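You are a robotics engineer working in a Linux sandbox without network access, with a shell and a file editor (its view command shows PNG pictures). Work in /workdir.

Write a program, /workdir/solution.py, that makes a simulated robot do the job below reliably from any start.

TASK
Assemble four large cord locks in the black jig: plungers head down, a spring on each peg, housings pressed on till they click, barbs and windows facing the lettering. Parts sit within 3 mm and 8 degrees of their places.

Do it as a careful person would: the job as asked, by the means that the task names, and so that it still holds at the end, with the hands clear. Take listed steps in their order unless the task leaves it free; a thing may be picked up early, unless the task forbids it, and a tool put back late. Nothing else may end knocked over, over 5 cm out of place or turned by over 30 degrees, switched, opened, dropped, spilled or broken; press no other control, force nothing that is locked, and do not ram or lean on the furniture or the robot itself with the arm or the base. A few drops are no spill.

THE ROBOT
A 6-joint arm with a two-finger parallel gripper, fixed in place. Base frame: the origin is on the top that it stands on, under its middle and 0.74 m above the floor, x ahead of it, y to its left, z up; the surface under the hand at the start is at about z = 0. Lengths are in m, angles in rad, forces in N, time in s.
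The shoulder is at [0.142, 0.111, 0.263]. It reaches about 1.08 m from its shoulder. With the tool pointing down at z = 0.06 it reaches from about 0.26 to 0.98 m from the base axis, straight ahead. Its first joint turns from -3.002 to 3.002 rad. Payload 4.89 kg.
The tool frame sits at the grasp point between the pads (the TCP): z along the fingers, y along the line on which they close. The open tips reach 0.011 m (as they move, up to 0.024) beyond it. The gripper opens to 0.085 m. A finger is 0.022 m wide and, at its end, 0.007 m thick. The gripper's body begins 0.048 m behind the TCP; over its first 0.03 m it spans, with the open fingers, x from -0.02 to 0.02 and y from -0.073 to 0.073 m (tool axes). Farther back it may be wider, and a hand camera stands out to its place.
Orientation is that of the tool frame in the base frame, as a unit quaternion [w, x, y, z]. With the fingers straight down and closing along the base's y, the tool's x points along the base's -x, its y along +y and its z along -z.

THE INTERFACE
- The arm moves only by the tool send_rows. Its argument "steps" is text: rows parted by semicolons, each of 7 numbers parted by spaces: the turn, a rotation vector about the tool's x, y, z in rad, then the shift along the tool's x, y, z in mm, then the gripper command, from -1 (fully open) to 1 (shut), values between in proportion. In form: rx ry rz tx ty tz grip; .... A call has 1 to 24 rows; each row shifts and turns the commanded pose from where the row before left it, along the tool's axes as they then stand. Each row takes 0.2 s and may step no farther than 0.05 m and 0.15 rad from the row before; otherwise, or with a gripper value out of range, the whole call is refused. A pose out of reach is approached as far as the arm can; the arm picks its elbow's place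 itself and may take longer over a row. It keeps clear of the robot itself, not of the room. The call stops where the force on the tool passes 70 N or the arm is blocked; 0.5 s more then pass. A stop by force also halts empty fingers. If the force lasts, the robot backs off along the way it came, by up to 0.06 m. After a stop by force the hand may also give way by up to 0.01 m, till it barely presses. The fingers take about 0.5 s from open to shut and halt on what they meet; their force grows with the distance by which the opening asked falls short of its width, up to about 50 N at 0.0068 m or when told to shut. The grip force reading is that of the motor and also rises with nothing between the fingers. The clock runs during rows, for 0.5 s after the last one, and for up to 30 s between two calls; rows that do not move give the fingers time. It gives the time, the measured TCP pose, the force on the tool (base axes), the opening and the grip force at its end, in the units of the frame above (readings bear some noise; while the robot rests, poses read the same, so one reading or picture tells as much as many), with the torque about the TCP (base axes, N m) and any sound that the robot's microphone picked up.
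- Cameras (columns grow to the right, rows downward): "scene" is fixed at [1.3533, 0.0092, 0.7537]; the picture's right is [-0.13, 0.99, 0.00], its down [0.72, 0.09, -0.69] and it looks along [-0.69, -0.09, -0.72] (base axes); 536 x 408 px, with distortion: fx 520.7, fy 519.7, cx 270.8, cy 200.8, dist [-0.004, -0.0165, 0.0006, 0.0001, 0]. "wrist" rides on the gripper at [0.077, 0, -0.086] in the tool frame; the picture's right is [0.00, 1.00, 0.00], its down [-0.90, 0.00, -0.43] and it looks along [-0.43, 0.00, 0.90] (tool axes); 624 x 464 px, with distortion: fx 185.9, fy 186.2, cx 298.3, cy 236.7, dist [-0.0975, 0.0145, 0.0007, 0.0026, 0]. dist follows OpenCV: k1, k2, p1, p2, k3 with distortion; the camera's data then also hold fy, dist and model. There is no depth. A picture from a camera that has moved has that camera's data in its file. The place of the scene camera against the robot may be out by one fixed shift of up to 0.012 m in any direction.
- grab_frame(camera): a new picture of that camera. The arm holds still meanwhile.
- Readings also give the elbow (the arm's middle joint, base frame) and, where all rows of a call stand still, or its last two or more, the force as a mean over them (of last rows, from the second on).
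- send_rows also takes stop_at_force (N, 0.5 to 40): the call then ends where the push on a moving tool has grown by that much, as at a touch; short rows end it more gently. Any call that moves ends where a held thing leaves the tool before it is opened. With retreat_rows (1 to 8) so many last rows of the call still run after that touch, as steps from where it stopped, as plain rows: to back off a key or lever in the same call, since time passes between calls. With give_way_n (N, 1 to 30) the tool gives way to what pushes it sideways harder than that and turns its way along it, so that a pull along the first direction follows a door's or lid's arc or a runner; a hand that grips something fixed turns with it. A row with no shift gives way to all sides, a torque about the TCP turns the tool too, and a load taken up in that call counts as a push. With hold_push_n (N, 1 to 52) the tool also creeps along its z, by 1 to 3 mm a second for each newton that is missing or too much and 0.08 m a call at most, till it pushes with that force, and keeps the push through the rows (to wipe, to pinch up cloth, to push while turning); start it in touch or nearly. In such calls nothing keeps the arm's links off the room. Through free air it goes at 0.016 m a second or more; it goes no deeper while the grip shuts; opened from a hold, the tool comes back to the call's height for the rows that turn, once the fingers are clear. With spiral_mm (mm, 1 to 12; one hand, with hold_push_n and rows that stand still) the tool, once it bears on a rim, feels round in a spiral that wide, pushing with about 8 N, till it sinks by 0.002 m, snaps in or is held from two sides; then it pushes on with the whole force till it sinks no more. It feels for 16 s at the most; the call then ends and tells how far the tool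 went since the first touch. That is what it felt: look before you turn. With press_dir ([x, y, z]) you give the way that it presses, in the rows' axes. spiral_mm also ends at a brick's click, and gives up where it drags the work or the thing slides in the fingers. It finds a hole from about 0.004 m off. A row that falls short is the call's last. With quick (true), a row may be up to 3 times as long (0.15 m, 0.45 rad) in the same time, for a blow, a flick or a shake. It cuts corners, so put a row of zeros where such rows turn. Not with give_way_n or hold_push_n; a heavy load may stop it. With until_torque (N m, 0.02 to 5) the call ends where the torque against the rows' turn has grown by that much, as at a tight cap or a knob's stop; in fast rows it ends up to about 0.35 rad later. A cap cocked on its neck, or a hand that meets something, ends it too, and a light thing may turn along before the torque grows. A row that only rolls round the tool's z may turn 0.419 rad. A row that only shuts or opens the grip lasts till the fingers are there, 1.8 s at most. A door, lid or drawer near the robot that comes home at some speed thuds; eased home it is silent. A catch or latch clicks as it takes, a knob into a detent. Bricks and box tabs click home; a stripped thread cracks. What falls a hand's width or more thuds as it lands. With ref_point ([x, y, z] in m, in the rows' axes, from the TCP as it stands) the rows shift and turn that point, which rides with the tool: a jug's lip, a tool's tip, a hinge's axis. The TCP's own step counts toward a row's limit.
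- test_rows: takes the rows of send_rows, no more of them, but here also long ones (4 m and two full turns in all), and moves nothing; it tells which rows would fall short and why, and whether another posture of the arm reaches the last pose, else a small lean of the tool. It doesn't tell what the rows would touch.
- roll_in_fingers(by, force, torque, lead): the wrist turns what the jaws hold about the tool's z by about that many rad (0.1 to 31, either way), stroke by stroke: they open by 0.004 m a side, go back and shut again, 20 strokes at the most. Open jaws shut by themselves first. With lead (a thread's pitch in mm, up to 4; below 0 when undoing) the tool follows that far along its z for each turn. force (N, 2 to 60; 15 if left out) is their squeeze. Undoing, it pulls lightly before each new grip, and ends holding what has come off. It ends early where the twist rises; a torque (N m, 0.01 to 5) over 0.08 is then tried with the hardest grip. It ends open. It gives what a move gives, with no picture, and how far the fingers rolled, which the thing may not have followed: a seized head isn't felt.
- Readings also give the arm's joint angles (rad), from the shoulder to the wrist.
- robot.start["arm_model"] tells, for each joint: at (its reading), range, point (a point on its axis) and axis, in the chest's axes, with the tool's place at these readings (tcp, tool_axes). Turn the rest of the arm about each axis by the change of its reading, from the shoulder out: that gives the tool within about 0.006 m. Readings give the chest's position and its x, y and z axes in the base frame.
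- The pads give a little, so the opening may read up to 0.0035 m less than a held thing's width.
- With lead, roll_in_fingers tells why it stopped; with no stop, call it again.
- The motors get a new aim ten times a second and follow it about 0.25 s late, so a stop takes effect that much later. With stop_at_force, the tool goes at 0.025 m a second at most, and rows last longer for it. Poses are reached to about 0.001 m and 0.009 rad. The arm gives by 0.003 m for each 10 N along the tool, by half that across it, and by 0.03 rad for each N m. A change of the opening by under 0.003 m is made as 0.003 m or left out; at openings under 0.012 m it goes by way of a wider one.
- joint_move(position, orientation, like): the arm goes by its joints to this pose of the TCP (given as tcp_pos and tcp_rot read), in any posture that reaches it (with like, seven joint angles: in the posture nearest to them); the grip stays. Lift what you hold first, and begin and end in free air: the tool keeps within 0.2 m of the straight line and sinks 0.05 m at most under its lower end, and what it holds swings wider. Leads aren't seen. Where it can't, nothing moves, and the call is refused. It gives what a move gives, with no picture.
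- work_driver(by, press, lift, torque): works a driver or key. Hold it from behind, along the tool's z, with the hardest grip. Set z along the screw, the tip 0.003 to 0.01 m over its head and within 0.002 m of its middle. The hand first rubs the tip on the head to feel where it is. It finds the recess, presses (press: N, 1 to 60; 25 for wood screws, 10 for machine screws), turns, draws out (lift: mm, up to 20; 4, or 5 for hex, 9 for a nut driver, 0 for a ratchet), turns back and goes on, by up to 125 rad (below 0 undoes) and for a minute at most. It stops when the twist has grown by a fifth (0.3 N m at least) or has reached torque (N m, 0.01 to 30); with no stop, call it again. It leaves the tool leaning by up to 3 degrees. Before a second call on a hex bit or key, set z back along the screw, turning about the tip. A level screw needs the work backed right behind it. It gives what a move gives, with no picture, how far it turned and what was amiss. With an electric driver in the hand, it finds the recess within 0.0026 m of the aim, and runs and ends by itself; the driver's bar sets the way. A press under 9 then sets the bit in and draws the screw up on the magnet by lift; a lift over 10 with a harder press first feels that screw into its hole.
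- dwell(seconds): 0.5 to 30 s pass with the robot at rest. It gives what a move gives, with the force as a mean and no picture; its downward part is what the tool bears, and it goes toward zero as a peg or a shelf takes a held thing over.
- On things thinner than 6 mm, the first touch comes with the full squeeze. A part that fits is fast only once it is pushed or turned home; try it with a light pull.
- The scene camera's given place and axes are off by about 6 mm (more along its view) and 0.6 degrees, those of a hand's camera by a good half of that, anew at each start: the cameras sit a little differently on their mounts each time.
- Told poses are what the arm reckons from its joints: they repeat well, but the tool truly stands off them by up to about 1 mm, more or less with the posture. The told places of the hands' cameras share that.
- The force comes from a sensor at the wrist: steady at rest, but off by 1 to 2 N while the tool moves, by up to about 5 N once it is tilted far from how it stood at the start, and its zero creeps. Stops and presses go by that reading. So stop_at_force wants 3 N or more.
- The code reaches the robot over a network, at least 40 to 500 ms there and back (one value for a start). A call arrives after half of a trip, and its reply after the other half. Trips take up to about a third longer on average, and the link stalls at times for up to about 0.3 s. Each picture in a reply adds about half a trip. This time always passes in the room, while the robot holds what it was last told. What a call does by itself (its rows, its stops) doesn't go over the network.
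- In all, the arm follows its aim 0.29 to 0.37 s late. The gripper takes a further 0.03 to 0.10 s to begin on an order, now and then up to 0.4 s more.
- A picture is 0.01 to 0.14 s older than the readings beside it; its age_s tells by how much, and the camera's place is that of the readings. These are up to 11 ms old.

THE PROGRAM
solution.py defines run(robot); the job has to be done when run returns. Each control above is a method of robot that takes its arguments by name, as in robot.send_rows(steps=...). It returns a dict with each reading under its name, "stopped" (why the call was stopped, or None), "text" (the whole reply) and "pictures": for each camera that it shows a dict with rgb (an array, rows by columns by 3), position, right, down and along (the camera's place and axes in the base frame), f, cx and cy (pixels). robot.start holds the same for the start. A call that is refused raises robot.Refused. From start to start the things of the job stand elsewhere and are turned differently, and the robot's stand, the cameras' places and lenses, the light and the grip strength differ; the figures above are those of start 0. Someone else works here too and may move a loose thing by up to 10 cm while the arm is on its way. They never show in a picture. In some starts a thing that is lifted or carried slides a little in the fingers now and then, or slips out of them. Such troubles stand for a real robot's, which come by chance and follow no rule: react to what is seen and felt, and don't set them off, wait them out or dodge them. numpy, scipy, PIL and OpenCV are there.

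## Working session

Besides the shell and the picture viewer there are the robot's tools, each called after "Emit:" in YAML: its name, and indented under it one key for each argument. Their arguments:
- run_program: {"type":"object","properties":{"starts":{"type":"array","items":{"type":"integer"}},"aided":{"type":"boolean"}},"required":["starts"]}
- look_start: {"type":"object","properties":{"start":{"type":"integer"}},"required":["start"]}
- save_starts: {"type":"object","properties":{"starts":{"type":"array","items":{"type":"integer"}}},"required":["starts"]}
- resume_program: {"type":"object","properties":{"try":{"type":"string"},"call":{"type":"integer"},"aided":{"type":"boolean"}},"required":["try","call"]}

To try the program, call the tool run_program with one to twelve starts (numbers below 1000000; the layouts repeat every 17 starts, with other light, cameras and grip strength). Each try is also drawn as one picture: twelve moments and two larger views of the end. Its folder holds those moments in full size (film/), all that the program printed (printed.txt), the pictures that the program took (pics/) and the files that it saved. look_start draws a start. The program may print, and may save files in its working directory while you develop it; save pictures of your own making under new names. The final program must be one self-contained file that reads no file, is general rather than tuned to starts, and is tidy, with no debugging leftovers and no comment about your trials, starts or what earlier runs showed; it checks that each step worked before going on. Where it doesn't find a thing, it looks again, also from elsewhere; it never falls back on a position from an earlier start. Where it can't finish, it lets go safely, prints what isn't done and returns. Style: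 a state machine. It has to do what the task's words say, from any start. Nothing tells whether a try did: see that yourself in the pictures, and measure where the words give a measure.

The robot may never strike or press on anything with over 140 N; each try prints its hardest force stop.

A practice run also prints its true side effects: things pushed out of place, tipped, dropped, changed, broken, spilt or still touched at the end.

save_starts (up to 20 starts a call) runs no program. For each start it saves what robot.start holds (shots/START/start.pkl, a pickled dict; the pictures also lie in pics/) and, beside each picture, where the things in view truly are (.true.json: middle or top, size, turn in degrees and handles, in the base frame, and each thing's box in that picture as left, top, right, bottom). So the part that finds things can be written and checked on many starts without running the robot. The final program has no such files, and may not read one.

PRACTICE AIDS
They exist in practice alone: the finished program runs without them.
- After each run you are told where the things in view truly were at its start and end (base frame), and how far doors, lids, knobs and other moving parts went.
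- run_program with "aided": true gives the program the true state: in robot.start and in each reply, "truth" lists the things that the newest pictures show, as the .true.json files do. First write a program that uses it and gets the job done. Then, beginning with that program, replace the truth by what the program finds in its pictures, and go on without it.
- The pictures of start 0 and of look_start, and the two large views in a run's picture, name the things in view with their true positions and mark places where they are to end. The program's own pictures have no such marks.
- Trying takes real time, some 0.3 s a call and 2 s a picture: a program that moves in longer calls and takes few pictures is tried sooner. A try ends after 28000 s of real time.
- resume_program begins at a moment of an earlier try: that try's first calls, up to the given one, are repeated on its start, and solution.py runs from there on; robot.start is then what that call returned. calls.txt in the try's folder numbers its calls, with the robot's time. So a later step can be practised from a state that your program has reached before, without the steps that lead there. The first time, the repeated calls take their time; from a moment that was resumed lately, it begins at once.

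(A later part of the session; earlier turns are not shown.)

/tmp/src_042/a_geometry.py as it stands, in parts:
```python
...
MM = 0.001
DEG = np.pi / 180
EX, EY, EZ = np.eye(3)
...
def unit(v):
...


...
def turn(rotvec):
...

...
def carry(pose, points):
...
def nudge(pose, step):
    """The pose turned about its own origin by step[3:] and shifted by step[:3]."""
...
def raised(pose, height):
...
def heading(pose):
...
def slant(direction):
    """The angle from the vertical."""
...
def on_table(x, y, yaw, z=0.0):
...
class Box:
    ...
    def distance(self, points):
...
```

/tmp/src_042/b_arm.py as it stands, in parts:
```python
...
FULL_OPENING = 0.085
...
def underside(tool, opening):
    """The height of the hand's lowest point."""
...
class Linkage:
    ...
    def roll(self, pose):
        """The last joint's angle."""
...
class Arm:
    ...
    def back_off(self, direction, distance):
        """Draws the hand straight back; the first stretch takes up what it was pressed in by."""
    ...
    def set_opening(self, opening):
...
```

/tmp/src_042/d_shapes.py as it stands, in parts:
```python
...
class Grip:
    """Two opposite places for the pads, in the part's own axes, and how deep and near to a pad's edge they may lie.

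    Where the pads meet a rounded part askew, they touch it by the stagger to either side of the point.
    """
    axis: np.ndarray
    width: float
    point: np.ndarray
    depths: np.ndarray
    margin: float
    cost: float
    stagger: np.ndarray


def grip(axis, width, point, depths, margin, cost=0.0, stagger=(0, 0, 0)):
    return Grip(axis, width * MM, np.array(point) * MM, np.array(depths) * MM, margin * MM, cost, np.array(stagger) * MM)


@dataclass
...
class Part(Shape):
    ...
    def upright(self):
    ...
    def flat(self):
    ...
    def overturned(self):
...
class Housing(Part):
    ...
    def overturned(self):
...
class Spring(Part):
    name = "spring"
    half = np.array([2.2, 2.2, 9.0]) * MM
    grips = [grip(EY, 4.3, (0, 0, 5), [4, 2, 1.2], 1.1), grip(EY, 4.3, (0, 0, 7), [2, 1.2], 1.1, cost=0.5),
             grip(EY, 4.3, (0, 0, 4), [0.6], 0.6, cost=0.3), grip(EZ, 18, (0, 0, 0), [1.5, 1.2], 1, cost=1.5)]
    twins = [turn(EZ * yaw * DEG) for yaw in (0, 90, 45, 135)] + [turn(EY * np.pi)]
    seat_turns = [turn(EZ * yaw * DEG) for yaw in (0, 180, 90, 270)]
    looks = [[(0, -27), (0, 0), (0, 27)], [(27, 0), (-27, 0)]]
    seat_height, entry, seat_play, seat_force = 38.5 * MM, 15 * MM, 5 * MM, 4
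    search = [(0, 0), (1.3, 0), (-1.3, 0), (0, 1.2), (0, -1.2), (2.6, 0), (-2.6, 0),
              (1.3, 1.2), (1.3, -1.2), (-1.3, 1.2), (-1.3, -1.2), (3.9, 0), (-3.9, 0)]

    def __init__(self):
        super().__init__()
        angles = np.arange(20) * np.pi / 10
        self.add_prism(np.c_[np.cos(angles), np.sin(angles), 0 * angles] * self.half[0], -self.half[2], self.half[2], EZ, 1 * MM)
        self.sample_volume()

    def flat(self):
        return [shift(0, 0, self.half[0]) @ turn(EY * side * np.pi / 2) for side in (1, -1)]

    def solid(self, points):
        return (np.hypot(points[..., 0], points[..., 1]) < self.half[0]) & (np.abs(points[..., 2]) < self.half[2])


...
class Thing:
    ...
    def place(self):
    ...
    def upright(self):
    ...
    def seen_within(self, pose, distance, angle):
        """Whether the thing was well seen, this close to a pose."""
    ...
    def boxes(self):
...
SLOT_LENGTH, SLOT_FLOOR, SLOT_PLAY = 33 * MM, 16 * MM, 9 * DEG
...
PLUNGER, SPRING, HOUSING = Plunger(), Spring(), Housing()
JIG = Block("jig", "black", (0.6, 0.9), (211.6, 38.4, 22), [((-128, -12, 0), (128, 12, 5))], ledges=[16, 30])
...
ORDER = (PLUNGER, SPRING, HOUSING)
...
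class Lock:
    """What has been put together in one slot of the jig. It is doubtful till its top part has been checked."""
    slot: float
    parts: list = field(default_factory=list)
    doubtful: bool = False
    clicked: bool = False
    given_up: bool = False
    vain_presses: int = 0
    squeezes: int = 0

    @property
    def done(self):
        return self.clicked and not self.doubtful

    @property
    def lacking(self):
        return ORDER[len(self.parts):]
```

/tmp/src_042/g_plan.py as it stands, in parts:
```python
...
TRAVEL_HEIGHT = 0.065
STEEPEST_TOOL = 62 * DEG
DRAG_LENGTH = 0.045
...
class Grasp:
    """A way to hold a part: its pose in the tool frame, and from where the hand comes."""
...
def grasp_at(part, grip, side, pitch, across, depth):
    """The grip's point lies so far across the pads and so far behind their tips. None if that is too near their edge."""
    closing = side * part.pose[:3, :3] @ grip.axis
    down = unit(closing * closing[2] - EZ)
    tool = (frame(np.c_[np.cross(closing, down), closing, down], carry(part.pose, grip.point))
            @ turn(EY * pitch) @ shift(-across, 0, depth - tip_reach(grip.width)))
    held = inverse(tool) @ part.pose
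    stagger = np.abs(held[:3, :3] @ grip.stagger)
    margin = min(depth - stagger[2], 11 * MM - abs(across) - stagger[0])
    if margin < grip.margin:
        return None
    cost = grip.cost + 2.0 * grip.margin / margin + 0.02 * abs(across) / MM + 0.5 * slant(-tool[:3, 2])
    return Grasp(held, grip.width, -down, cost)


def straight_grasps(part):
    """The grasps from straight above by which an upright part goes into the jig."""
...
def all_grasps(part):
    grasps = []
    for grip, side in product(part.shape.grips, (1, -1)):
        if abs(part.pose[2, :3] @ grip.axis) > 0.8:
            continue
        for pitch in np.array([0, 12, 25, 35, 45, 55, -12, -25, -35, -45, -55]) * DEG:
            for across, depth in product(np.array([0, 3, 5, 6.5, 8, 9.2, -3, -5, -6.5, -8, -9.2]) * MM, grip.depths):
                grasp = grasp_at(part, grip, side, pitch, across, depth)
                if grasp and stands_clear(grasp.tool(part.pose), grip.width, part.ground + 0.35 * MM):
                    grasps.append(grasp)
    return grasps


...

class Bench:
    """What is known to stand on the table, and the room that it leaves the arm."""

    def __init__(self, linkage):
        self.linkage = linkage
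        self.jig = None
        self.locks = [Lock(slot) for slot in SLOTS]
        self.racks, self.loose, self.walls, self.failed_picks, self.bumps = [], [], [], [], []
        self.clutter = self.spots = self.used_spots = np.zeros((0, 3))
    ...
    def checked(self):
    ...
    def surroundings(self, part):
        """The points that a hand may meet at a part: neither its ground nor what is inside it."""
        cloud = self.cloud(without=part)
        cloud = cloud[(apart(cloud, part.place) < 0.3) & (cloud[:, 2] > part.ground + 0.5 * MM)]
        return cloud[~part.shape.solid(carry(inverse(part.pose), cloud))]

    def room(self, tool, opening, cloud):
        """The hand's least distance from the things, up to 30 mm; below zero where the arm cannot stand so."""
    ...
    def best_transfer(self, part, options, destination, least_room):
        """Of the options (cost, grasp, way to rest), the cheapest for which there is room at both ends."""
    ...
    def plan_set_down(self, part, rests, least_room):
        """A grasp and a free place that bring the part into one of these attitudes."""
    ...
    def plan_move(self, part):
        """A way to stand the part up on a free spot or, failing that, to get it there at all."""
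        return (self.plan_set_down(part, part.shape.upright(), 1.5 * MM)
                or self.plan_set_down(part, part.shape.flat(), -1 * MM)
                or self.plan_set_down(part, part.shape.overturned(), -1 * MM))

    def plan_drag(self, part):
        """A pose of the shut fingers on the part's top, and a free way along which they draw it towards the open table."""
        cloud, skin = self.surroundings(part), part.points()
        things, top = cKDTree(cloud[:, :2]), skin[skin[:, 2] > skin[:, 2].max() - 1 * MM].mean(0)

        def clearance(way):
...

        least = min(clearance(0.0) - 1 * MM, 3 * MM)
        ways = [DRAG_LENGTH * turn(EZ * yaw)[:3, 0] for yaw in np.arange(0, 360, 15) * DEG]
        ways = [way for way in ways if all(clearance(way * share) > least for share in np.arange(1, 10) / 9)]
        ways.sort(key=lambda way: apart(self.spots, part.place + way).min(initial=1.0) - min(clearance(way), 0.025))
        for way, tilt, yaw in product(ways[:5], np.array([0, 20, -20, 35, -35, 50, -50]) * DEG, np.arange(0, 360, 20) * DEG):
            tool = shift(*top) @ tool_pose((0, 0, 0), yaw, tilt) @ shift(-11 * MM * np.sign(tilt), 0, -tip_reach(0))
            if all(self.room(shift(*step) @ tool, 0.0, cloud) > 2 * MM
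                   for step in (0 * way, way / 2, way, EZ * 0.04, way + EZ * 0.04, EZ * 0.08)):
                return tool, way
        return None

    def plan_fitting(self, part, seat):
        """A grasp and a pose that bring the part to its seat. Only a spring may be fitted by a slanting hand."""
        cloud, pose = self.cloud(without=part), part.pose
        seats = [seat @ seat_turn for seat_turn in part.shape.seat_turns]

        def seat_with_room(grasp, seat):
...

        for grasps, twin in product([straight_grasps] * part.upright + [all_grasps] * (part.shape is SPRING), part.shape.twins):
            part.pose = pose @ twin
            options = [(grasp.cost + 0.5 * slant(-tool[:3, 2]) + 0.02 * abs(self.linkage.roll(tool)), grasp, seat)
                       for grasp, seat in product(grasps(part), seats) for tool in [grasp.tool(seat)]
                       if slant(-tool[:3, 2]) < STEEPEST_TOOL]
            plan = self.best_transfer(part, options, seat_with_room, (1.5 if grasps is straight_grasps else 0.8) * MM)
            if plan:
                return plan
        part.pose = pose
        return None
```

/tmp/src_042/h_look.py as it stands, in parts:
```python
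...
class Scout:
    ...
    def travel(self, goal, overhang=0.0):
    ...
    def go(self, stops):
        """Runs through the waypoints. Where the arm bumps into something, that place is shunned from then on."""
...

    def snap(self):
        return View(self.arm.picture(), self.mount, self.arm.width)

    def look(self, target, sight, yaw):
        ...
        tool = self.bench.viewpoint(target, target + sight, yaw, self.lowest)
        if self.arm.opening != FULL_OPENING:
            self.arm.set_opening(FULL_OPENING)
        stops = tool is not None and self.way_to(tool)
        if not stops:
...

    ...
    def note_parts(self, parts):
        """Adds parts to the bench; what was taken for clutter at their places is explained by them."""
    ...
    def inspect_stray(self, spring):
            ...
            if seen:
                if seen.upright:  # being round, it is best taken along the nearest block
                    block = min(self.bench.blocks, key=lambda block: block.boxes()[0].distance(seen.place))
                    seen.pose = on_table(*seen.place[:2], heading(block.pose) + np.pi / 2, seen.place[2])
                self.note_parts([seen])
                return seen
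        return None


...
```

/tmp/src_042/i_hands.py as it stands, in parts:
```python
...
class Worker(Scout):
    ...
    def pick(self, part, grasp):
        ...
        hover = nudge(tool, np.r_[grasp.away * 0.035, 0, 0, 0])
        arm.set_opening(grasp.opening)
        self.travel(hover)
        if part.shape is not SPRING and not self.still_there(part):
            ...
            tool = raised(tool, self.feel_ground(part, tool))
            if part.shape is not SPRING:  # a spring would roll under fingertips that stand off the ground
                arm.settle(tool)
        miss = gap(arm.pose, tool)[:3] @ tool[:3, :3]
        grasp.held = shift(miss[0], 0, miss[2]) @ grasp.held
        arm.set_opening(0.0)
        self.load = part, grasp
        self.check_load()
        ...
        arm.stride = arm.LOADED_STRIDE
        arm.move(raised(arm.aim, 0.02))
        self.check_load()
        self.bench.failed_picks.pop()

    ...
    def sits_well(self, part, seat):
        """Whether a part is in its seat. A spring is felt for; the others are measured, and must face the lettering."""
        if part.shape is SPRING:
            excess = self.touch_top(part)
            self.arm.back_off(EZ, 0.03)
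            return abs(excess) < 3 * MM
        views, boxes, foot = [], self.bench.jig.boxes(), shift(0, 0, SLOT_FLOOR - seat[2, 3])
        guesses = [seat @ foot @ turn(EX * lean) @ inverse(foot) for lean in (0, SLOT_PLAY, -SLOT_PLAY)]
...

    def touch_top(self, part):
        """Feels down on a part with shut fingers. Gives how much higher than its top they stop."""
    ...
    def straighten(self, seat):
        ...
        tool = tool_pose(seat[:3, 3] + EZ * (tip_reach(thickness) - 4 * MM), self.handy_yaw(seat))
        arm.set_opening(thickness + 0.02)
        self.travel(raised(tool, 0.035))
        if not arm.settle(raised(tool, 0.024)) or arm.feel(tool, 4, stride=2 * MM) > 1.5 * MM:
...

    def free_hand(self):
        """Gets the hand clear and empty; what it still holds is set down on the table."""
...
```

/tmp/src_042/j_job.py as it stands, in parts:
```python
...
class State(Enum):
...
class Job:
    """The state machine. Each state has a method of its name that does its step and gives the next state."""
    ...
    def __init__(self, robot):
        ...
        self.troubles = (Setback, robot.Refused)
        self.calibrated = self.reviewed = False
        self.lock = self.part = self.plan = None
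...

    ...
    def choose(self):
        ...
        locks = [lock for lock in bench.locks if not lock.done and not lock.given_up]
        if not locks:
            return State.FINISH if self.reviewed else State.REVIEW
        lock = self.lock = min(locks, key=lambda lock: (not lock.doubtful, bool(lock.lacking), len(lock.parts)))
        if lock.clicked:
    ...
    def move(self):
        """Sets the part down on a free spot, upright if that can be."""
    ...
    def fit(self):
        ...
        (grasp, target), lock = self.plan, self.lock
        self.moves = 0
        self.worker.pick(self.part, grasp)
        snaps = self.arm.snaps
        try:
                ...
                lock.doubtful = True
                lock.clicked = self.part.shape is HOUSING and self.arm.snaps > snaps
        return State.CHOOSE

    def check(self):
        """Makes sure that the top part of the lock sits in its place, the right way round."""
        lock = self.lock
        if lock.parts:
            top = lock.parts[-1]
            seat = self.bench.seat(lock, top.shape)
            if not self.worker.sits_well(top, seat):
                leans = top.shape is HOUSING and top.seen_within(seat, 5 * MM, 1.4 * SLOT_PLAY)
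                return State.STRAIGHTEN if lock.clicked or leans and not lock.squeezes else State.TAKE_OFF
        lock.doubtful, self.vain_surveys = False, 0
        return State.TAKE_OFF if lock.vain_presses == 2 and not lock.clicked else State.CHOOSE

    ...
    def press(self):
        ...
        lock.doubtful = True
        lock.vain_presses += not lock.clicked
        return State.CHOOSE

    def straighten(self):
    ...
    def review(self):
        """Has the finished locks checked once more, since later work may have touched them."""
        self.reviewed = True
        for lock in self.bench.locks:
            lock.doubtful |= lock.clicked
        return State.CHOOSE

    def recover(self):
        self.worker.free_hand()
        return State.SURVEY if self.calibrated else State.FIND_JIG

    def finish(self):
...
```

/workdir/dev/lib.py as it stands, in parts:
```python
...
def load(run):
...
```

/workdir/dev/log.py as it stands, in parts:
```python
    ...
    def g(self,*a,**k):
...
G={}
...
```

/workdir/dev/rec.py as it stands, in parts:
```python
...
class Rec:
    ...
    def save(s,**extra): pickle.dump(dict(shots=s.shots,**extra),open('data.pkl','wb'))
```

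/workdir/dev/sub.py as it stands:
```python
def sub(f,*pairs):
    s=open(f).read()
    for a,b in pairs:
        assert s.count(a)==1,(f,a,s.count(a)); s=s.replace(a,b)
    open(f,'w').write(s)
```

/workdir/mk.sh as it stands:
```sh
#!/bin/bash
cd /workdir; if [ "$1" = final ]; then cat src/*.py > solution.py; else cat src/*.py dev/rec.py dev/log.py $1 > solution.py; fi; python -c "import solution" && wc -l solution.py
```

```bash
cd /workdir && cat > /tmp/e.py <<'E'
exec(open('dev/sub.py').read())
sub('src/d_shapes.py',
('''    Where the pads meet a rounded part askew, they touch it by the stagger to either side of the point.
    """''','''    Where the pads meet a rounded part askew, they touch it by the stagger to either side of the point.
    If they take it by their edges, they come in and leave at a slope, from the side on which they overhang.
    """'''),
('''    stagger: np.ndarray


def grip(axis, width, point, depths, margin, cost=0.0, stagger=(0, 0, 0)):
    return Grip(axis, width * MM, np.array(point) * MM, np.array(depths) * MM, margin * MM, cost, np.array(stagger) * MM)
''','''    stagger: np.ndarray
    slope: float


def grip(axis, width, point, depths, margin, cost=0.0, stagger=(0, 0, 0), slope=0.0):
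    return Grip(axis, width * MM, np.array(point) * MM, np.array(depths) * MM, margin * MM, cost, np.array(stagger) * MM, slope)
'''),
('''grip(EZ, 18, (0, 0, 0), [1.5, 1.2], 1, cost=1.5)]
    twins = [turn(EZ * yaw * DEG) for yaw in (0, 90, 45, 135)] + [turn(EY * np.pi)]''',
'''grip(EZ, 18, (0, 0, 0), [1.5, 1.2], 0.9, cost=1.5, slope=0.25)]
    twins = [turn(EZ * yaw * DEG) for yaw in (0, 90, 45, 135)] + [turn(EY * np.pi)]'''),
('''    """What has been put together in one slot of the jig. It is doubtful till its top part has been checked."""''',
 '''    """What has been put together in one slot of the jig. It is doubtful till its parts have been checked."""'''),
('''        return ORDER[len(self.parts):]
''','''        return ORDER[len(self.parts):]

    @property
    def showing(self):
        """Its parts from the top down, as far as no housing hides them."""
        return self.parts[::-1] if self.lacking else self.parts[-1:]
'''))
sub('src/g_plan.py',
('''    return Grasp(held, grip.width, -down, cost)''','''    return Grasp(held, grip.width, unit(-down - grip.slope * across / (11 * MM) * tool[:3, 0]), cost)'''),
('''            for across, depth in product(np.array([0, 3, 5, 6.5, 8, 9.2, -3, -5, -6.5, -8, -9.2]) * MM, grip.depths):''',
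 '''            for across, depth in product(np.array([0, 3, 5, 6.5, 8, 9.2, 10, -3, -5, -6.5, -8, -9.2, -10]) * MM, grip.depths):'''),
('''        """The points that a hand may meet at a part: neither its ground nor what is inside it."""
        cloud = self.cloud(without=part)
''','''        """The points that a hand may meet at a part: neither its ground nor what is inside it. Locks count as larger."""
        grown = [carry(other.pose, other.shape.skin * (1 + 1 * MM / other.shape.half)) for other in self.fitted]
        cloud = np.concatenate([self.cloud(without=part), *grown])
'''),
('''        """A way to stand the part up on a free spot or, failing that, to get it there at all."""
        return (self.plan_set_down(part, part.shape.upright(), 1.5 * MM)
                or self.plan_set_down(part, part.shape.flat(), -1 * MM)
                or self.plan_set_down(part, part.shape.overturned(), -1 * MM))
''','''        """A way to stand the part up on a free spot or, failing that, to get it there at all."""
        shape = part.shape
        for rests, least_room in ((shape.upright(), 1.5 * MM), (shape.flat(), -1 * MM), (shape.overturned(), -1 * MM)):
            plan = for_any_twin(part, lambda: self.plan_set_down(part, rests, least_room))
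            if plan:
                return plan
        return None
'''),
('''class Bench:''','''def for_any_twin(part, planner):
    """Plans for one twin of the part's pose after the other; the part keeps the first for which there is a plan."""
    pose = part.pose
    for twin in part.shape.twins:
        part.pose = pose @ twin
        plan = planner()
        if plan:
            return plan
    part.pose = pose
    return None


class Bench:'''),
('''        ways = [DRAG_LENGTH * turn(EZ * yaw)[:3, 0] for yaw in np.arange(0, 360, 15) * DEG]
''','''        yaws = heading(self.jig.pose) + np.arange(0, 360, 15) * DEG
        ways = [DRAG_LENGTH * turn(EZ * yaw)[:3, 0] for yaw in yaws]
'''),
('''np.array([0, 20, -20, 35, -35, 50, -50]) * DEG, np.arange(0, 360, 20) * DEG):''','''np.array([0, 20, -20, 35, -35, 50, -50]) * DEG, yaws):'''),
('''0.0, cloud) > 2 * MM
''','''0.0, cloud) > 1.5 * MM
'''),
('''        """A grasp and a pose that bring the part to its seat. Only a spring may be fitted by a slanting hand."""
        cloud, pose = self.cloud(without=part), part.pose
''','''        """A grasp and a pose that bring an upright part to its seat."""
        cloud = self.cloud(without=part)
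'''),
('''        for grasps, twin in product([straight_grasps] * part.upright + [all_grasps] * (part.shape is SPRING), part.shape.twins):
            part.pose = pose @ twin
            options = [(grasp.cost + 0.5 * slant(-tool[:3, 2]) + 0.02 * abs(self.linkage.roll(tool)), grasp, seat)
                       for grasp, seat in product(grasps(part), seats) for tool in [grasp.tool(seat)]
                       if slant(-tool[:3, 2]) < STEEPEST_TOOL]
            plan = self.best_transfer(part, options, seat_with_room, (1.5 if grasps is straight_grasps else 0.8) * MM)
            if plan:
                return plan
        part.pose = pose
        return None
''','''        def planner():
            options = [(grasp.cost + 0.02 * abs(self.linkage.roll(grasp.tool(seat))), grasp, seat)
                       for grasp, seat in product(straight_grasps(part), seats)]
            return part.upright and self.best_transfer(part, options, seat_with_room, 1.5 * MM)

        return part.upright and for_any_twin(part, planner)
'''))
sub('src/h_look.py',
('''    def snap(self):''','''    def set_fingers(self, opening):
        """Opens or shuts the empty hand, high enough for the fingers to sweep clear of everything."""
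        arm, cloud = self.arm, self.bench.cloud()
        if opening != arm.opening:
            low = raised(arm.aim, max(0.0, TRAVEL_HEIGHT - underside(arm.aim, min(opening, arm.opening))))
            clear = (pose for lift in (0.0, 0.03, 0.06, 0.1) for pose in [raised(low, lift)]
                     if all(self.bench.room(pose, width, cloud) > 8 * MM for width in np.linspace(arm.opening, opening, 4)))
            self.go([next(clear, low)])
            arm.set_opening(opening)

    def snap(self):'''),
('''        if self.arm.opening != FULL_OPENING:
            self.arm.set_opening(FULL_OPENING)
''','''        self.set_fingers(FULL_OPENING)
'''),
('''                if seen.upright:  # being round, it is best taken along the nearest block
                    block = min(self.bench.blocks, key=lambda block: block.boxes()[0].distance(seen.place))
                    seen.pose = on_table(*seen.place[:2], heading(block.pose) + np.pi / 2, seen.place[2])
                self.note_parts([seen])
                return seen
        return None
''','''                self.align_with_block(seen)
                self.note_parts([seen])
                return seen
        return None

    def align_with_block(self, spring):
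        """A spring that stands, or lies nearly along the block beside it, is best taken square to that block."""
        block = min(self.bench.blocks, key=lambda block: block.boxes()[0].distance(spring.place))
        along, across, _ = spring.pose[:3, 2] @ block.pose[:3, :3]
        if spring.upright:
            spring.pose = on_table(*spring.place[:2], heading(block.pose) + np.pi / 2, spring.place[2])
        elif abs(along) > np.cos(8 * DEG):
            spring.pose = nudge(spring.pose, np.r_[0, 0, 0, -EZ * np.arctan(across / along)])
'''))
sub('src/i_hands.py',
('''        arm.set_opening(grasp.opening)
        self.travel(hover)''','''        self.set_fingers(grasp.opening)
        self.travel(hover)'''),
('''            if part.shape is not SPRING:  # a spring would roll under fingertips that stand off the ground
''','''            if part.shape is not SPRING or slant(-tool[:3, 2]) < 20 * DEG:  # a spring would roll under a raised corner
'''),
('''        arm.move(raised(arm.aim, 0.02))
''','''        arm.move(nudge(arm.aim, np.r_[grasp.away * 0.02, 0, 0, 0]))
'''),
('''        arm.set_opening(0.0)
        self.travel(raised(tool, 0.03))''','''        self.set_fingers(0.0)
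        self.travel(raised(tool, 0.03))'''),
('''        arm.set_opening(0.0)
        self.travel(raised(tool, 0.028))''','''        self.set_fingers(0.0)
        self.travel(raised(tool, 0.028))'''),
('''        arm.set_opening(thickness + 0.02)
''','''        self.set_fingers(thickness + 0.02)
'''),
('''            excess = self.touch_top(part)
            self.arm.back_off(EZ, 0.03)
            return abs(excess) < 3 * MM
''','''            part.agreement = float(abs(self.touch_top(part)) < 3 * MM)
            self.arm.back_off(EZ, 0.03)
            return part.agreement > 0
'''))
sub('src/j_job.py',
('self.calibrated = self.reviewed = False','self.calibrated = self.review_due = False'),
('''        if not locks:
            return State.FINISH if self.reviewed else State.REVIEW
''','''        if self.review_due:
            return State.REVIEW
        if not locks:
            return State.FINISH
'''),
('''        self.moves = 0
        self.worker.pick(self.part, grasp)
''','''        self.moves = 0
        self.worker.pick(self.part, grasp)
'''),
('''                lock.clicked = self.part.shape is HOUSING and self.arm.snaps > snaps
        return State.CHOOSE
''','''                lock.clicked = self.part.shape is HOUSING and self.arm.snaps > snaps
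        self.vain_surveys = 0
        return State.CHOOSE
'''),
('''        """Makes sure that the top part of the lock sits in its place, the right way round."""
        lock = self.lock
        if lock.parts:
            top = lock.parts[-1]
            seat = self.bench.seat(lock, top.shape)
            if not self.worker.sits_well(top, seat):
                leans = top.shape is HOUSING and top.seen_within(seat, 5 * MM, 1.4 * SLOT_PLAY)
                return State.STRAIGHTEN if lock.clicked or leans and not lock.squeezes else State.TAKE_OFF
        lock.doubtful, self.vain_surveys = False, 0
''','''        """Makes sure that the parts of the lock sit in their places, the right way round."""
        lock = self.lock
        for part in lock.showing:
            seat = self.bench.seat(lock, part.shape)
            if not self.worker.sits_well(part, seat):
                leans = part.shape is HOUSING and part.seen_within(seat, 5 * MM, 1.4 * SLOT_PLAY)
                return State.STRAIGHTEN if lock.clicked or leans and not lock.squeezes else State.TAKE_OFF
        lock.doubtful = False
'''),
('''        lock.vain_presses += not lock.clicked
''','''        lock.vain_presses += not lock.clicked
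        self.review_due = all(lock.clicked for lock in self.bench.locks)
'''),
('''        """Has the finished locks checked once more, since later work may have touched them."""
        self.reviewed = True
        for lock in self.bench.locks:
            lock.doubtful |= lock.clicked
''','''        """Has all locks checked once more, at the end and after a mishap, since something may have touched them."""
        self.review_due = False
        for lock in self.bench.locks:
            lock.doubtful |= bool(lock.parts)
'''),
('''    def recover(self):
        self.worker.free_hand()
''','''    def recover(self):
        self.review_due = True
        self.worker.free_hand()
'''))
E
python /tmp/e.py && ./mk.sh && cat src/a_geometry.py | sed -n 1,123p
```

```text
2532 solution.py
"""Assembles four cord locks in the jig: plungers, then springs, then housings.

Lengths are in metres; a pose is a 4 x 4 matrix in the robot's base frame.
"""
from dataclasses import dataclass, field
from enum import Enum, auto
from functools import cached_property, lru_cache
from itertools import product
from typing import Callable

import cv2
import numpy as np
from scipy import ndimage
from scipy.optimize import least_squares
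from scipy.spatial import cKDTree
from scipy.spatial.transform import Rotation

MM = 0.001
DEG = np.pi / 180
EX, EY, EZ = np.eye(3)


# ---------------------------------------------------------------- geometry

def unit(v):
    v = np.asarray(v, float)
    return v / np.maximum(np.sqrt(np.einsum("...i,...i", v, v)), 1e-12)[..., None]


def shift(x=0.0, y=0.0, z=0.0):
    pose = np.eye(4)
    pose[:3, 3] = x, y, z
    return pose


def turn(rotvec):
    pose = np.eye(4)
    pose[:3, :3] = cv2.Rodrigues(np.asarray(rotvec, float))[0]
    return pose


def frame(axes, origin):
    pose = np.eye(4)
    pose[:3, :3], pose[:3, 3] = axes, origin
    return pose


def inverse(pose):
    return frame(pose[:3, :3].T, -pose[:3, 3] @ pose[:3, :3])


def carry(pose, points):
    return np.asarray(points, float) @ pose[:3, :3].T + pose[:3, 3]


def rotvec_of(matrix):
    return Rotation.from_matrix(matrix[:3, :3]).as_rotvec()


def nudge(pose, step):
    """The pose turned about its own origin by step[3:] and shifted by step[:3]."""
    return frame(turn(step[3:])[:3, :3] @ pose[:3, :3], pose[:3, 3] + step[:3])


def raised(pose, height):
    return shift(0, 0, height) @ pose


def gap(start, end):
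    """The step that nudges one pose onto another."""
    return np.r_[end[:3, 3] - start[:3, 3], rotvec_of(end[:3, :3] @ start[:3, :3].T)]


def apart(first, second):
    """The level distance between places."""
    return np.linalg.norm((first - second)[..., :2], axis=-1)


def heading(pose):
    return np.arctan2(pose[1, 0], pose[0, 0])


def slant(direction):
    """The angle from the vertical."""
    return np.arccos(np.clip(direction[2], -1, 1))


def on_table(x, y, yaw, z=0.0):
    return shift(x, y, z) @ turn(EZ * yaw)


def tool_pose(position, yaw, tilt=0.0):
    """Fingers down, the camera looking towards yaw; a tilt swings the fingers that way too."""
    return shift(*position) @ turn(EZ * yaw) @ turn(EY * (np.pi - tilt))


class Box:
    def __init__(self, pose, low, high):
        low, high = np.asarray(low, float), np.asarray(high, float)
        self.pose = pose @ shift(*(low + high) / 2)
        self.half = np.abs(high - low) / 2

    def local(self, points):
        return (points - self.pose[:3, 3]) @ self.pose[:3, :3]

    def corners(self):
        return carry(self.pose, (np.indices((2, 2, 2)).reshape(3, -1).T * 2 - 1) * self.half)

    def distance(self, points):
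        x, y, z = (np.abs(along) - half for along, half in zip(np.moveaxis(self.local(points), -1, 0), self.half))
        outside = np.sqrt(np.maximum(x, 0) ** 2 + np.maximum(y, 0) ** 2 + np.maximum(z, 0) ** 2)
        return outside + np.minimum(np.maximum(np.maximum(x, y), z), 0)

    def hides(self, eye, points):
        """Which of the points lie behind or in the box, seen from the eye."""
        enter, leave = 0.0, 1.0
        for start, end, half in zip(self.local(eye), np.moveaxis(self.local(points), -1, 0), self.half):
            way = end - start + 1e-12
            a, b = (-half - start) / way, (half - start) / way
            enter, leave = np.maximum(enter, np.minimum(a, b)), np.minimum(leave, np.maximum(a, b))
        return enter < leave
```

```bash
cd /workdir && cat > /tmp/e.py <<'E'
exec(open('dev/sub.py').read())
sub('src/g_plan.py',
('''        """A way to stand the part up on a free spot or, failing that, to get it there at all."""
        shape = part.shape
        for rests, least_room in ((shape.upright(), 1.5 * MM), (shape.flat(), -1 * MM), (shape.overturned(), -1 * MM)):
            plan = for_any_twin(part, lambda: self.plan_set_down(part, rests, least_room))
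''','''        """A way to stand the part up on a free spot or, failing that, to get it there at all."""
        shape = part.shape
        for rests, least_room in ((shape.upright(), 1.5), (shape.flat(), 1.5), (shape.flat(), -1), (shape.overturned(), -1)):
            plan = rests and for_any_twin(part, lambda: self.plan_set_down(part, rests, least_room * MM))
'''))
E
python /tmp/e.py
cat > dev/mkres.py <<'E'
"""python dev/mkres.py RUN 2,2,2,1 [clicked e.g. 1,1,0,0] -> dev/x_res.py (resume harness starting at SURVEY)"""
import pickle,sys
d=pickle.load(open(f'runs/{sys.argv[1]}/data.pkl','rb')); n=eval(sys.argv[2]); c=eval(sys.argv[3]) if len(sys.argv)>3 else (0,)*4
open('dev/x_res.py','w').write(f'''

def run(robot):
    R=G['R']=Rec(robot); G['log']=open('log.txt','w'); job=Job(R); w=job.worker; b=job.bench; arm=job.arm; G['lead']=0
    w.mount.offset=np.array({d['mount'].tolist()}); b.jig=Thing(JIG,np.array({d['jig'].tolist()})); w.area=np.array({d['area'].tolist()}); w.lowest=.034
    b.walls=[Box(np.array(p),-np.array(h),np.array(h)) for p,h in {[(p.tolist(),h.tolist()) for p,h in d['walls']]}]
    job.calibrated=True; job.MOST_SETBACKS=8; job.review_due=True; R.ready=True
    arm.opening=FULL_OPENING if arm.width>.08 else round(arm.width,3)
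    for l,k,c in zip(b.locks,{n},{c}):
        for s in ORDER[:k]: l.parts.append(Thing(s,b.seat(l,s)))
        l.clicked=bool(c)
    job.find_jig=lambda: State.SURVEY
    if 'EXTRA' in globals(): EXTRA(job)
    try: job.run()
    finally: R.save(mount=w.mount.offset,jig=b.jig.pose,area=w.area,walls=[(x.pose,x.half) for x in b.walls],start={{k:v for k,v in robot.start.items() if k!='pictures'}})
''')
E
python dev/mkres.py 042_start113 2,2,2,1 && ./mk.sh dev/x_res.py; sed -n '389,393p' runs/042_start113/calls.txt
```

```text
2547 solution.py
389 778.4 s send_rows
390 779.5 s send_rows
391 780.6 s send_rows
392 782.1 s send_rows
393 785.0 s send_rows
```

Emit:
resume_program:
  try: "runs/042_start113"
  call: 391
  aided: true

```text
start 113: the program ran to its end; ended at 2476 s after 917 calls; force stops 1, the hardest at 70 N; side effects: none; picture: runs/044_start113/film.png
truly, at the start (base frame, m): large lock plunger middle [0.488, 0.436, 0.012], turned 60.0 degrees; large lock spring middle [0.458, 0.547, 0.023], turned -129.0 degrees; large lock plunger middle [0.574, 0.515, 0.012], turned -136.0 degrees; large lock spring middle [0.435, 0.517, 0.023], turned -129.0 degrees; large lock plunger middle [0.485, 0.26, 0.012], turned -171.0 degrees; large lock plunger middle [0.443, 0.7, 0.012], turned -160.0 degrees; large lock housing middle [0.554, 0.667, 0.007], turned -114.0 degrees; large lock housing middle [0.652, 0.352, 0.012], turned 46.0 degrees; large lock housing middle [0.467, 0.322, 0.007], turned -40.0 degrees; large lock housing middle [0.483, 0.605, 0.007], turned 148.0 degrees; yellow cord tip middle [0.389, 0.227, 0.006], turned -135.0 degrees; yellow drawcord middle [0.313, 0.274, 0.003]; yellow cord tip middle [0.359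, 0.198, 0.006], turned -135.0 degrees; spring rack middle [0.423, 0.502, 0.011], turned -129.0 degrees; red cord tip middle [0.328, 0.167, 0.006], turned -135.0 degrees; red drawcord middle [0.251, 0.212, 0.003]
truly, at the end (base frame, m): large lock plunger middle [0.546, 0.412, 0.028], turned -135.0 degrees; large lock spring middle [0.546, 0.412, 0.039], turned 135.0 degrees; large lock plunger middle [0.582, 0.448, 0.028], turned -135.0 degrees; large lock spring middle [0.582, 0.449, 0.039], turned 135.0 degrees; large lock plunger middle [0.619, 0.485, 0.028], turned -135.0 degrees; large lock spring middle [0.513, 0.388, 0.024], turned -42.0 degrees; large lock plunger middle [0.509, 0.375, 0.028], turned -135.0 degrees; large lock spring middle [0.62, 0.485, 0.039], turned -162.0 degrees; large lock housing middle [0.554, 0.667, 0.007], turned -114.0 degrees; large lock housing middle [0.652, 0.352, 0.012], turned 46.0 degrees; large lock housing middle [0.467, 0.322, 0.007], turned -40.0 degrees; large lock housing middle [0.483, 0.605, 0.007], turned 148.0 degrees; yellow cord tip middle [0.388, 0.23, 0.006], turned -134.0 degrees; yellow cord tip middle [0.359, 0.198, 0.006], turned -135.0 degrees; red cord tip middle [0.323, 0.162, 0.006], turned -139.0 degrees; yellow drawcord middle [0.312, 0.274, 0.003]
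move: the spring is not in the fingers as it should be
move: the spring is not in the fingers as it should be
move: the spring is not in the fingers as it should be
move: the spring is not in the fingers as it should be
move: moving parts about does not help
move: the spring is not in the fingers as it should be
move: something is in the way of the fingers
move: the spring is not in the fingers as it should be
move: the spring is not in the fingers as it should be
Not done: lock 1 lacks housing.
Not done: lock 2 lacks housing.
Not done: lock 3 lacks housing.
Not done: lock 4 lacks spring, housing.
```

```bash
cd /workdir && cut -c1-190 runs/044_start113/log.txt | grep -v 'NEW' | head -130
```

```text
   0  781 == survey None None
  19  808 [('h', 0.79, 554, 667), ('h', 0.79, 467, 323), ('h', 0.83, 653, 353), ('h', 0.77, 483, 605), ('s', 0.59, 399, 217), ('s', 0.52, 339, 157), ('s', 0.5, 477, 342), ('s', 0.47, 309, 12
  19  808 == review None None
  26  831 seated plunger True [-0.2 -0.1 -0.1 | -0.2 0.1 -2.2] 0.72 lead 2.4 true [509 375  28] y-135 t0 d[-0.2  0.  -0.3]
  32  843    feel left 4.1 under 47.5 xy [0.01 0.2 ] F [-1.2  0.1 -0.2] 
  34  845 seated spring True [0.0 0.0 0.0 | 0.0 0.0 0.0] 1.00 lead 2.4 true [582 449  39] y135 t0 d[-37.3 -36.3   0.5]
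  42  855 seated plunger True [-0.2 -0.0 0.1 | 0.0 0.3 -2.5] 0.64 lead 1.2 true [619 485  28] y-135 t0 d[-0.4 -0.4 -0.4]
  49  868    feel left 4.1 under 47.6 xy [ 0.54 -0.38] F [-1.  -0.4  0. ] 
  51  870 seated spring True [0.0 0.0 0.0 | 0.0 0.0 0.0] 1.00 lead 1.2 true [582 449  39] y135 t0 d[-0.6  0.5  0.5]
  59  880 seated plunger True [-0.1 -0.4 -0.1 | -0.2 0.3 -3.4] 0.63 lead 2.5 true [582 448  28] y-135 t0 d[-0.4 -0.8 -0.3]
  69  897    feel left 4.0 under 47.4 xy [0.16 0.33] F [-1.  -0.1 -0.2] 
  71  899 seated spring True [0.0 0.0 0.0 | 0.0 0.0 0.0] 1.00 lead 2.5 true [546 412  39] y135 t0 d[0.2 0.3 0.5]
  79  909 seated plunger True [-0.2 -0.3 -0.1 | -0.3 0.3 -2.5] 0.64 lead 2.0 true [546 412  28] y-135 t0 d[ 0.2  0.  -0.3]
  85  917 insp spring [398.5 218.3 9.5 | 135.8 50.9 0.0] 0.59 lead 2.0 gr 0 true [513 388  24] y-42 t90 d[114.5 169.7  14.5]
  85  917 == move 3 spring
  85  917 pick w4.3 o16.3 tilt 12 camz 0.21 held [0.1 0.0 24.1 | -180.0 -38.9 -180.0] under 7.1
  94  937    STOP stopped in row 1: the force on the tool passed its limit at 70 N (the readings are from after the stop); the commanded pose is now the measured one [] w 0.0 None
  94  937 !! move: the spring is not in the fingers as it should be
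  94  937 == recover 3 spring
  99  943 == survey 3 spring
 118  972 [('h', 0.79, 554, 667), ('h', 0.79, 467, 323), ('h', 0.79, 653, 353), ('h', 0.77, 483, 605), ('s', 0.65, 370, 188), ('s', 0.63, 399, 217), ('s', 0.55, 339, 158), ('s', 0.51, 478, 3
 118  972 == review 3 spring
 125  996 seated plunger True [-0.2 -0.2 -0.0 | -0.3 0.2 -2.0] 0.68 lead 2.6 true [509 375  28] y-135 t0 d[-0.1 -0.  -0.3]
 131 1008    feel left 3.9 under 47.4 xy [0.31 0.1 ] F [-1.4 -0.3 -0.1] 
 133 1010 seated spring True [0.2 0.0 0.0 | 0.0 0.0 0.0] 1.00 lead 2.6 true [582 449  39] y135 t0 d[-37.3 -36.3   0.5]
 145 1027 seated plunger True [-0.2 0.6 0.2 | 0.2 0.3 2.1] 0.67 lead 3.5 true [619 485  28] y-135 t0 d[-0.8 -0.1 -0.5]
 151 1038    feel left 4.1 under 47.6 xy [ 0.24 -0.28] F [-1.6  0.  -0.1] 
 153 1040 seated spring True [0.1 0.4 0.0 | 0.0 0.0 0.0] 1.00 lead 3.5 true [582 449  39] y135 t0 d[-0.6  0.5  0.5]
 161 1050 seated plunger True [-0.1 -0.2 -0.0 | -0.1 0.2 -2.6] 0.65 lead 2.0 true [582 448  28] y-135 t0 d[-0.6 -0.6 -0.3]
 167 1062    feel left 3.7 under 47.1 xy [0.16 0.23] F [-1.4  0.2  0.1] 
 169 1064 seated spring True [0.2 0.3 0.0 | 0.0 0.0 0.0] 1.00 lead 2.0 true [546 412  39] y135 t0 d[0.2 0.3 0.5]
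 177 1073 seated plunger True [-0.2 0.2 0.0 | -0.0 0.2 0.5] 0.64 lead 1.9 true [546 412  28] y-135 t0 d[-0.1  0.3 -0.4]
 183 1084 insp spring [368.8 188.5 6.9 | 134.1 40.5 0.0] 0.65 lead 1.9 gr 0 true [513 388  24] y-42 t90 d[144.2 199.5  17.1]
 183 1084 == move 3 spring
 183 1084 pick w4.3 o16.3 tilt 12 camz 0.21 held [3.6 -0.0 26.5 | 0.0 -52.5 180.0] under 6.0
 189 1100 !! move: the spring is not in the fingers as it should be
 189 1100 == recover 3 spring
 194 1105 == survey 3 spring
 213 1134 [('h', 0.79, 554, 667), ('h', 0.8, 467, 323), ('h', 0.83, 653, 353), ('h', 0.78, 483, 605), ('h', 0.61, 466, 325), ('s', 0.64, 517, 386), ('s', 0.56, 339, 158), ('s', 0.55, 477, 34
 213 1134 == review 3 spring
 213 1134 == clear 3 spring
 220 1161 insp spring [513.9 387.4 24.2 | 45.1 90.0 0.0] 0.74 lead 1.9 gr 22 true [513 388  24] y-42 t90 d[-0.9  0.6 -0.2]
 226 1184 seated plunger True [-0.2 -0.0 -0.2 | -0.5 0.1 -3.2] 0.70 lead 2.8 true [509 375  28] y-135 t0 d[-0.3  0.1 -0.1]
 233 1197    feel left 4.0 under 47.5 xy [0.21 0.2 ] F [-1.3 -0.2  0.2] 
 235 1199 seated spring True [0.2 -0.6 0.0 | 0.0 0.0 0.0] 1.00 lead 2.8 true [582 449  39] y135 t0 d[-37.3 -36.3   0.5]
 243 1208 seated plunger True [-0.3 -0.2 -0.1 | -0.0 0.2 -2.7] 0.64 lead 1.3 true [619 485  28] y-135 t0 d[-0.4 -0.6 -0.2]
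 249 1220    feel left 4.0 under 47.4 xy [ 0.54 -0.08] F [-1.3  0.1  0.2] 
 251 1222 seated spring True [0.1 0.2 0.0 | 0.0 0.0 0.0] 1.00 lead 1.3 true [582 449  39] y135 t0 d[-0.6  0.5  0.5]
 259 1232 seated plunger True [-0.3 0.3 0.2 | -0.2 0.4 1.6] 0.63 lead 1.7 true [582 448  28] y-135 t0 d[-0.9 -0.5 -0.5]
 265 1244    feel left 4.0 under 47.4 xy [0.26 0.33] F [-1.3  0.   0.1] 
 267 1246 seated spring True [0.2 -0.2 0.0 | 0.0 0.0 0.0] 1.00 lead 1.7 true [546 412  39] y135 t0 d[0.2 0.3 0.5]
 275 1256 seated plunger True [-0.2 0.3 0.3 | -0.1 0.4 1.0] 0.65 lead 1.9 true [546 412  28] y-135 t0 d[-0.1  0.4 -0.7]
 281 1266 insp spring [478.6 346.1 3.1 | -44.9 0.0 0.0] 0.42 lead 1.9 gr 0 true [513 388  24] y-42 t90 d[34.4 41.9 20.9]
 281 1266 == move 3 spring
 281 1266 pick w4.3 o16.3 tilt 25 camz 0.42 held [-11.0 0.0 29.4 | -180.0 25.0 -180.0] under 7.8
 291 1316 !! move: the spring is not in the fingers as it should be
 291 1316 == recover 3 spring
 296 1322 == survey 3 spring
 315 1350 [('h', 0.78, 554, 667), ('h', 0.79, 467, 323), ('h', 0.79, 653, 353), ('h', 0.77, 483, 605), ('h', 0.64, 466, 324), ('s', 0.65, 370, 188), ('s', 0.53, 477, 342), ('s', 0.5, 309, 12
 315 1350 == review 3 spring
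 322 1373 seated plunger True [-0.2 -0.3 -0.1 | -0.5 0.1 -2.3] 0.70 lead 3.0 true [509 375  28] y-135 t0 d[-0.1 -0.1 -0.2]
 328 1384    feel left 4.0 under 47.5 xy [ 0.01 -0.1 ] F [-1.   0.1 -0.5] 
 330 1386 seated spring True [0.3 0.2 0.0 | 0.0 0.0 0.0] 1.00 lead 3.0 true [582 449  39] y135 t0 d[-37.3 -36.3   0.5]
 342 1403 seated plunger True [-0.2 -0.1 0.1 | -0.2 0.4 -3.2] 0.70 lead 4.3 true [619 485  28] y-135 t0 d[-0.4 -0.4 -0.5]
 348 1415    feel left 3.8 under 47.3 xy [-0.06  0.52] F [-1.1 -0.3 -0.7] 
 350 1417 seated spring True [0.3 -0.3 0.0 | 0.0 0.0 0.0] 1.00 lead 4.3 true [582 449  39] y135 t0 d[-0.6  0.5  0.5]
 358 1426 seated plunger True [-0.3 0.1 -0.2 | 0.0 -0.0 1.2] 0.65 lead 1.7 true [582 448  28] y-135 t0 d[-0.8 -0.6 -0.1]
 364 1438    feel left 3.9 under 47.4 xy [ 0.36 -0.17] F [-1.4 -0.3 -0.4] 
 366 1441 seated spring True [0.2 -0.3 0.0 | 0.0 0.0 0.0] 1.00 lead 1.7 true [546 412  39] y135 t0 d[0.2 0.3 0.5]
 374 1450 seated plunger True [-0.2 -0.3 -0.1 | 0.1 0.2 -2.7] 0.63 lead 2.1 true [546 412  28] y-135 t0 d[ 0.2  0.  -0.2]
 380 1460 insp spring [368.9 188.4 7.2 | 134.3 41.2 0.0] 0.63 lead 2.1 gr 0 true [513 388  24] y-42 t90 d[144.1 199.6  16.8]
 380 1460 == move 3 spring
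 380 1460 pick w4.3 o16.3 tilt 12 camz 0.21 held [2.4 0.0 26.4 | 0.0 -53.2 180.0] under 6.5
 390 1480 !! move: the spring is not in the fingers as it should be
 390 1480 == recover 3 spring
 395 1486 == survey 3 spring
 414 1515 [('h', 0.8, 554, 667), ('h', 0.81, 652, 353), ('h', 0.8, 467, 323), ('h', 0.78, 483, 605), ('s', 0.58, 516, 387), ('s', 0.53, 309, 128), ('s', 0.52, 477, 341), ('s', 0.44, 370, 187
 414 1515 == review 3 spring
 414 1515 == clear 3 spring
 426 1554 insp spring [514.0 387.5 24.2 | 45.1 90.0 0.0] 0.65 lead 2.1 gr 22 true [513 388  24] y-42 t90 d[-1.   0.5 -0.2]
 432 1578 seated plunger True [-0.1 0.5 0.0 | -0.3 -0.0 1.3] 0.67 lead 1.8 true [509 375  28] y-135 t0 d[-0.5  0.4 -0.4]
 438 1589    feel left 4.0 under 47.5 xy [0.01 0.2 ] F [-1.3 -0.6 -0.5] 
 440 1591 seated spring True [0.2 0.1 0.0 | 0.0 0.0 0.0] 1.00 lead 1.8 true [582 449  39] y135 t0 d[-37.3 -36.3   0.5]
 448 1601 seated plunger True [-0.2 -0.2 -0.1 | 0.0 0.4 -2.4] 0.64 lead 1.5 true [619 485  28] y-135 t0 d[-0.3 -0.5 -0.3]
 454 1613    feel left 4.1 under 47.5 xy [ 0.34 -0.48] F [-0.7 -0.3 -0.9] 
 456 1615 seated spring True [0.3 -0.1 0.0 | 0.0 0.0 0.0] 1.00 lead 1.5 true [582 449  39] y135 t0 d[-0.6  0.5  0.5]
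 464 1625 seated plunger True [-0.2 -0.3 0.0 | 0.0 0.3 -2.6] 0.62 lead 2.6 true [582 448  28] y-135 t0 d[-0.5 -0.8 -0.4]
 471 1638    feel left 3.9 under 47.4 xy [ 0.36 -0.17] F [-0.7 -0.4 -0.9] 
 473 1640 seated spring True [0.2 0.3 0.0 | 0.0 0.0 0.0] 1.00 lead 2.6 true [546 412  39] y135 t0 d[0.2 0.3 0.5]
 481 1650 seated plunger True [-0.2 -0.3 0.1 | 0.3 0.4 -2.9] 0.64 lead 2.0 true [546 412  28] y-135 t0 d[ 0.2  0.  -0.4]
 489 1671 insp spring [307.6 128.4 8.3 | 133.5 90.0 0.0] 0.58 lead 2.0 gr 0 true [546 412  39] y135 t0 d[238.4 283.6  30.7]
 489 1671 == clear 3 spring
 497 1701 insp spring [337.0 157.9 8.8 | 133.0 90.0 0.0] 0.55 lead 2.0 gr 0 true [546 412  39] y135 t0 d[209.  254.1  30.2]
 497 1701 == move 3 spring
 497 1701 !! move: moving parts about does not help
 497 1701 == recover 3 spring
 499 1713 == survey 3 spring
 516 1737 [('h', 0.8, 554, 667), ('h', 0.8, 467, 323), ('h', 0.81, 653, 353), ('h', 0.78, 483, 605), ('s', 0.63, 399, 217), ('s', 0.49, 477, 342), ('s', 0.49, 309, 127), ('s', 0.41, 370, 186
 516 1737 == review 3 spring
 523 1760 seated plunger True [-0.1 -0.2 -0.0 | -0.3 0.4 -2.5] 0.68 lead 3.0 true [509 375  28] y-135 t0 d[-0.1  0.  -0.3]
 530 1773    feel left 4.1 under 47.5 xy [0.81 0.5 ] F [-1.2 -1.  -1.1] 
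 532 1776 seated spring True [0.2 0.2 0.0 | 0.0 0.0 0.0] 1.00 lead 3.0 true [582 449  39] y135 t0 d[-37.3 -36.3   0.5]
 544 1792 seated plunger True [-0.3 0.5 0.1 | 0.2 0.1 1.1] 0.67 lead 2.3 true [619 485  28] y-135 t0 d[-0.8 -0.2 -0.4]
 550 1804    feel left 4.1 under 47.6 xy [ 0.04 -0.68] F [-1.3 -0.5 -0.9] 
 552 1806 seated spring True [0.2 0.3 0.0 | 0.0 0.0 0.0] 1.00 lead 2.3 true [582 449  39] y135 t0 d[-0.6  0.5  0.5]
 560 1816 seated plunger True [-0.3 0.3 0.0 | 0.1 0.7 1.6] 0.61 lead 2.3 true [582 448  28] y-135 t0 d[-1.  -0.5 -0.4]
 567 1829    feel left 4.0 under 47.5 xy [0.16 0.53] F [-1.3 -0.1 -0.8] 
 569 1831 seated spring True [0.2 0.3 0.0 | 0.0 0.0 0.0] 1.00 lead 2.3 true [546 412  39] y135 t0 d[0.2 0.3 0.5]
 577 1840 seated plunger True [-0.1 -0.4 0.1 | -0.3 0.4 -3.0] 0.63 lead 2.3 true [546 412  28] y-135 t0 d[ 0.3  0.  -0.4]
 583 1849 insp spring [397.7 218.2 9.9 | 135.9 48.5 0.0] 0.56 lead 2.3 gr 0 true [546 412  39] y135 t0 d[148.3 193.8  29.1]
 583 1849 == move 3 spring
 583 1849 pick w4.3 o16.3 tilt 12 camz 0.21 held [-2.0 0.0 24.3 | -180.0 -36.5 -180.0] under 8.1
 589 1867 !! move: the spring is not in the fingers as it should be
 589 1867 == recover 3 spring
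 594 1872 == survey 3 spring
 613 1902 [('h', 0.78, 554, 667), ('h', 0.79, 467, 323), ('h', 0.83, 653, 353), ('h', 0.78, 483, 605), ('h', 0.6, 466, 325), ('s', 0.58, 339, 158), ('s', 0.52, 477, 342), ('s', 0.52, 309, 12
 613 1902 == review 3 spring
 620 1924 seated plunger True [-0.1 -0.3 -0.2 | -0.4 0.3 -3.2] 0.67 lead 2.8 true [509 375  28] y-135 t0 d[-0.  -0.1 -0.1]
 626 1935    feel left 4.2 under 47.6 xy [0.21 0.1 ] F [-1.4 -0.9 -1.2] 
 628 1938 seated spring True [0.3 -0.5 0.0 | 0.0 0.0 0.0] 1.00 lead 2.8 true [582 449  39] y135 t0 d[-37.3 -36.3   0.5]
 636 1947 seated plunger True [-0.2 -0.1 0.0 | -0.2 0.3 -3.0] 0.62 lead 1.7 true [619 485  28] y-135 t0 d[-0.4 -0.5 -0.4]
 642 1958    feel left 4.0 under 47.4 xy [0.64 0.32] F [-1.4 -0.7 -1.2] 
 644 1961 seated spring True [0.3 -0.3 0.0 | 0.0 0.0 0.0] 1.00 lead 1.7 true [582 449  39] y135 t0 d[-0.6  0.5  0.5]
 652 1970 seated plunger True [-0.2 -0.4 -0.0 | -0.2 0.1 -2.2] 0.64 lead 2.3 true [582 448  28] y-135 t0 d[-0.5 -0.9 -0.3]
 662 1988    feel left 3.8 under 47.3 xy [-0.44 -0.07] F [-1.4 -0.6 -0.7] 
 664 1990 seated spring True [0.1 0.4 0.0 | 0.0 0.0 0.0] 1.00 lead 2.3 true [546 412  39] y135 t0 d[0.2 0.3 0.5]
 672 2000 seated plunger True [-0.2 0.3 -0.1 | 0.1 0.5 1.6] 0.63 lead 1.7 true [546 412  28] y-135 t0 d[-0.1  0.3 -0.2]
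 684 2026 insp NONE for spring [649.5 516.8 6.8 | 72.5 90.0 0.0] 0.38
 692 2049 insp spring [337.3 157.7 8.1 | 134.5 90.0 0.0] 0.52 lead 1.7 gr 0 true [546 412  39] y135 t0 d[208.7 254.3  30.9]
 692 2049 == move 3 spring
```

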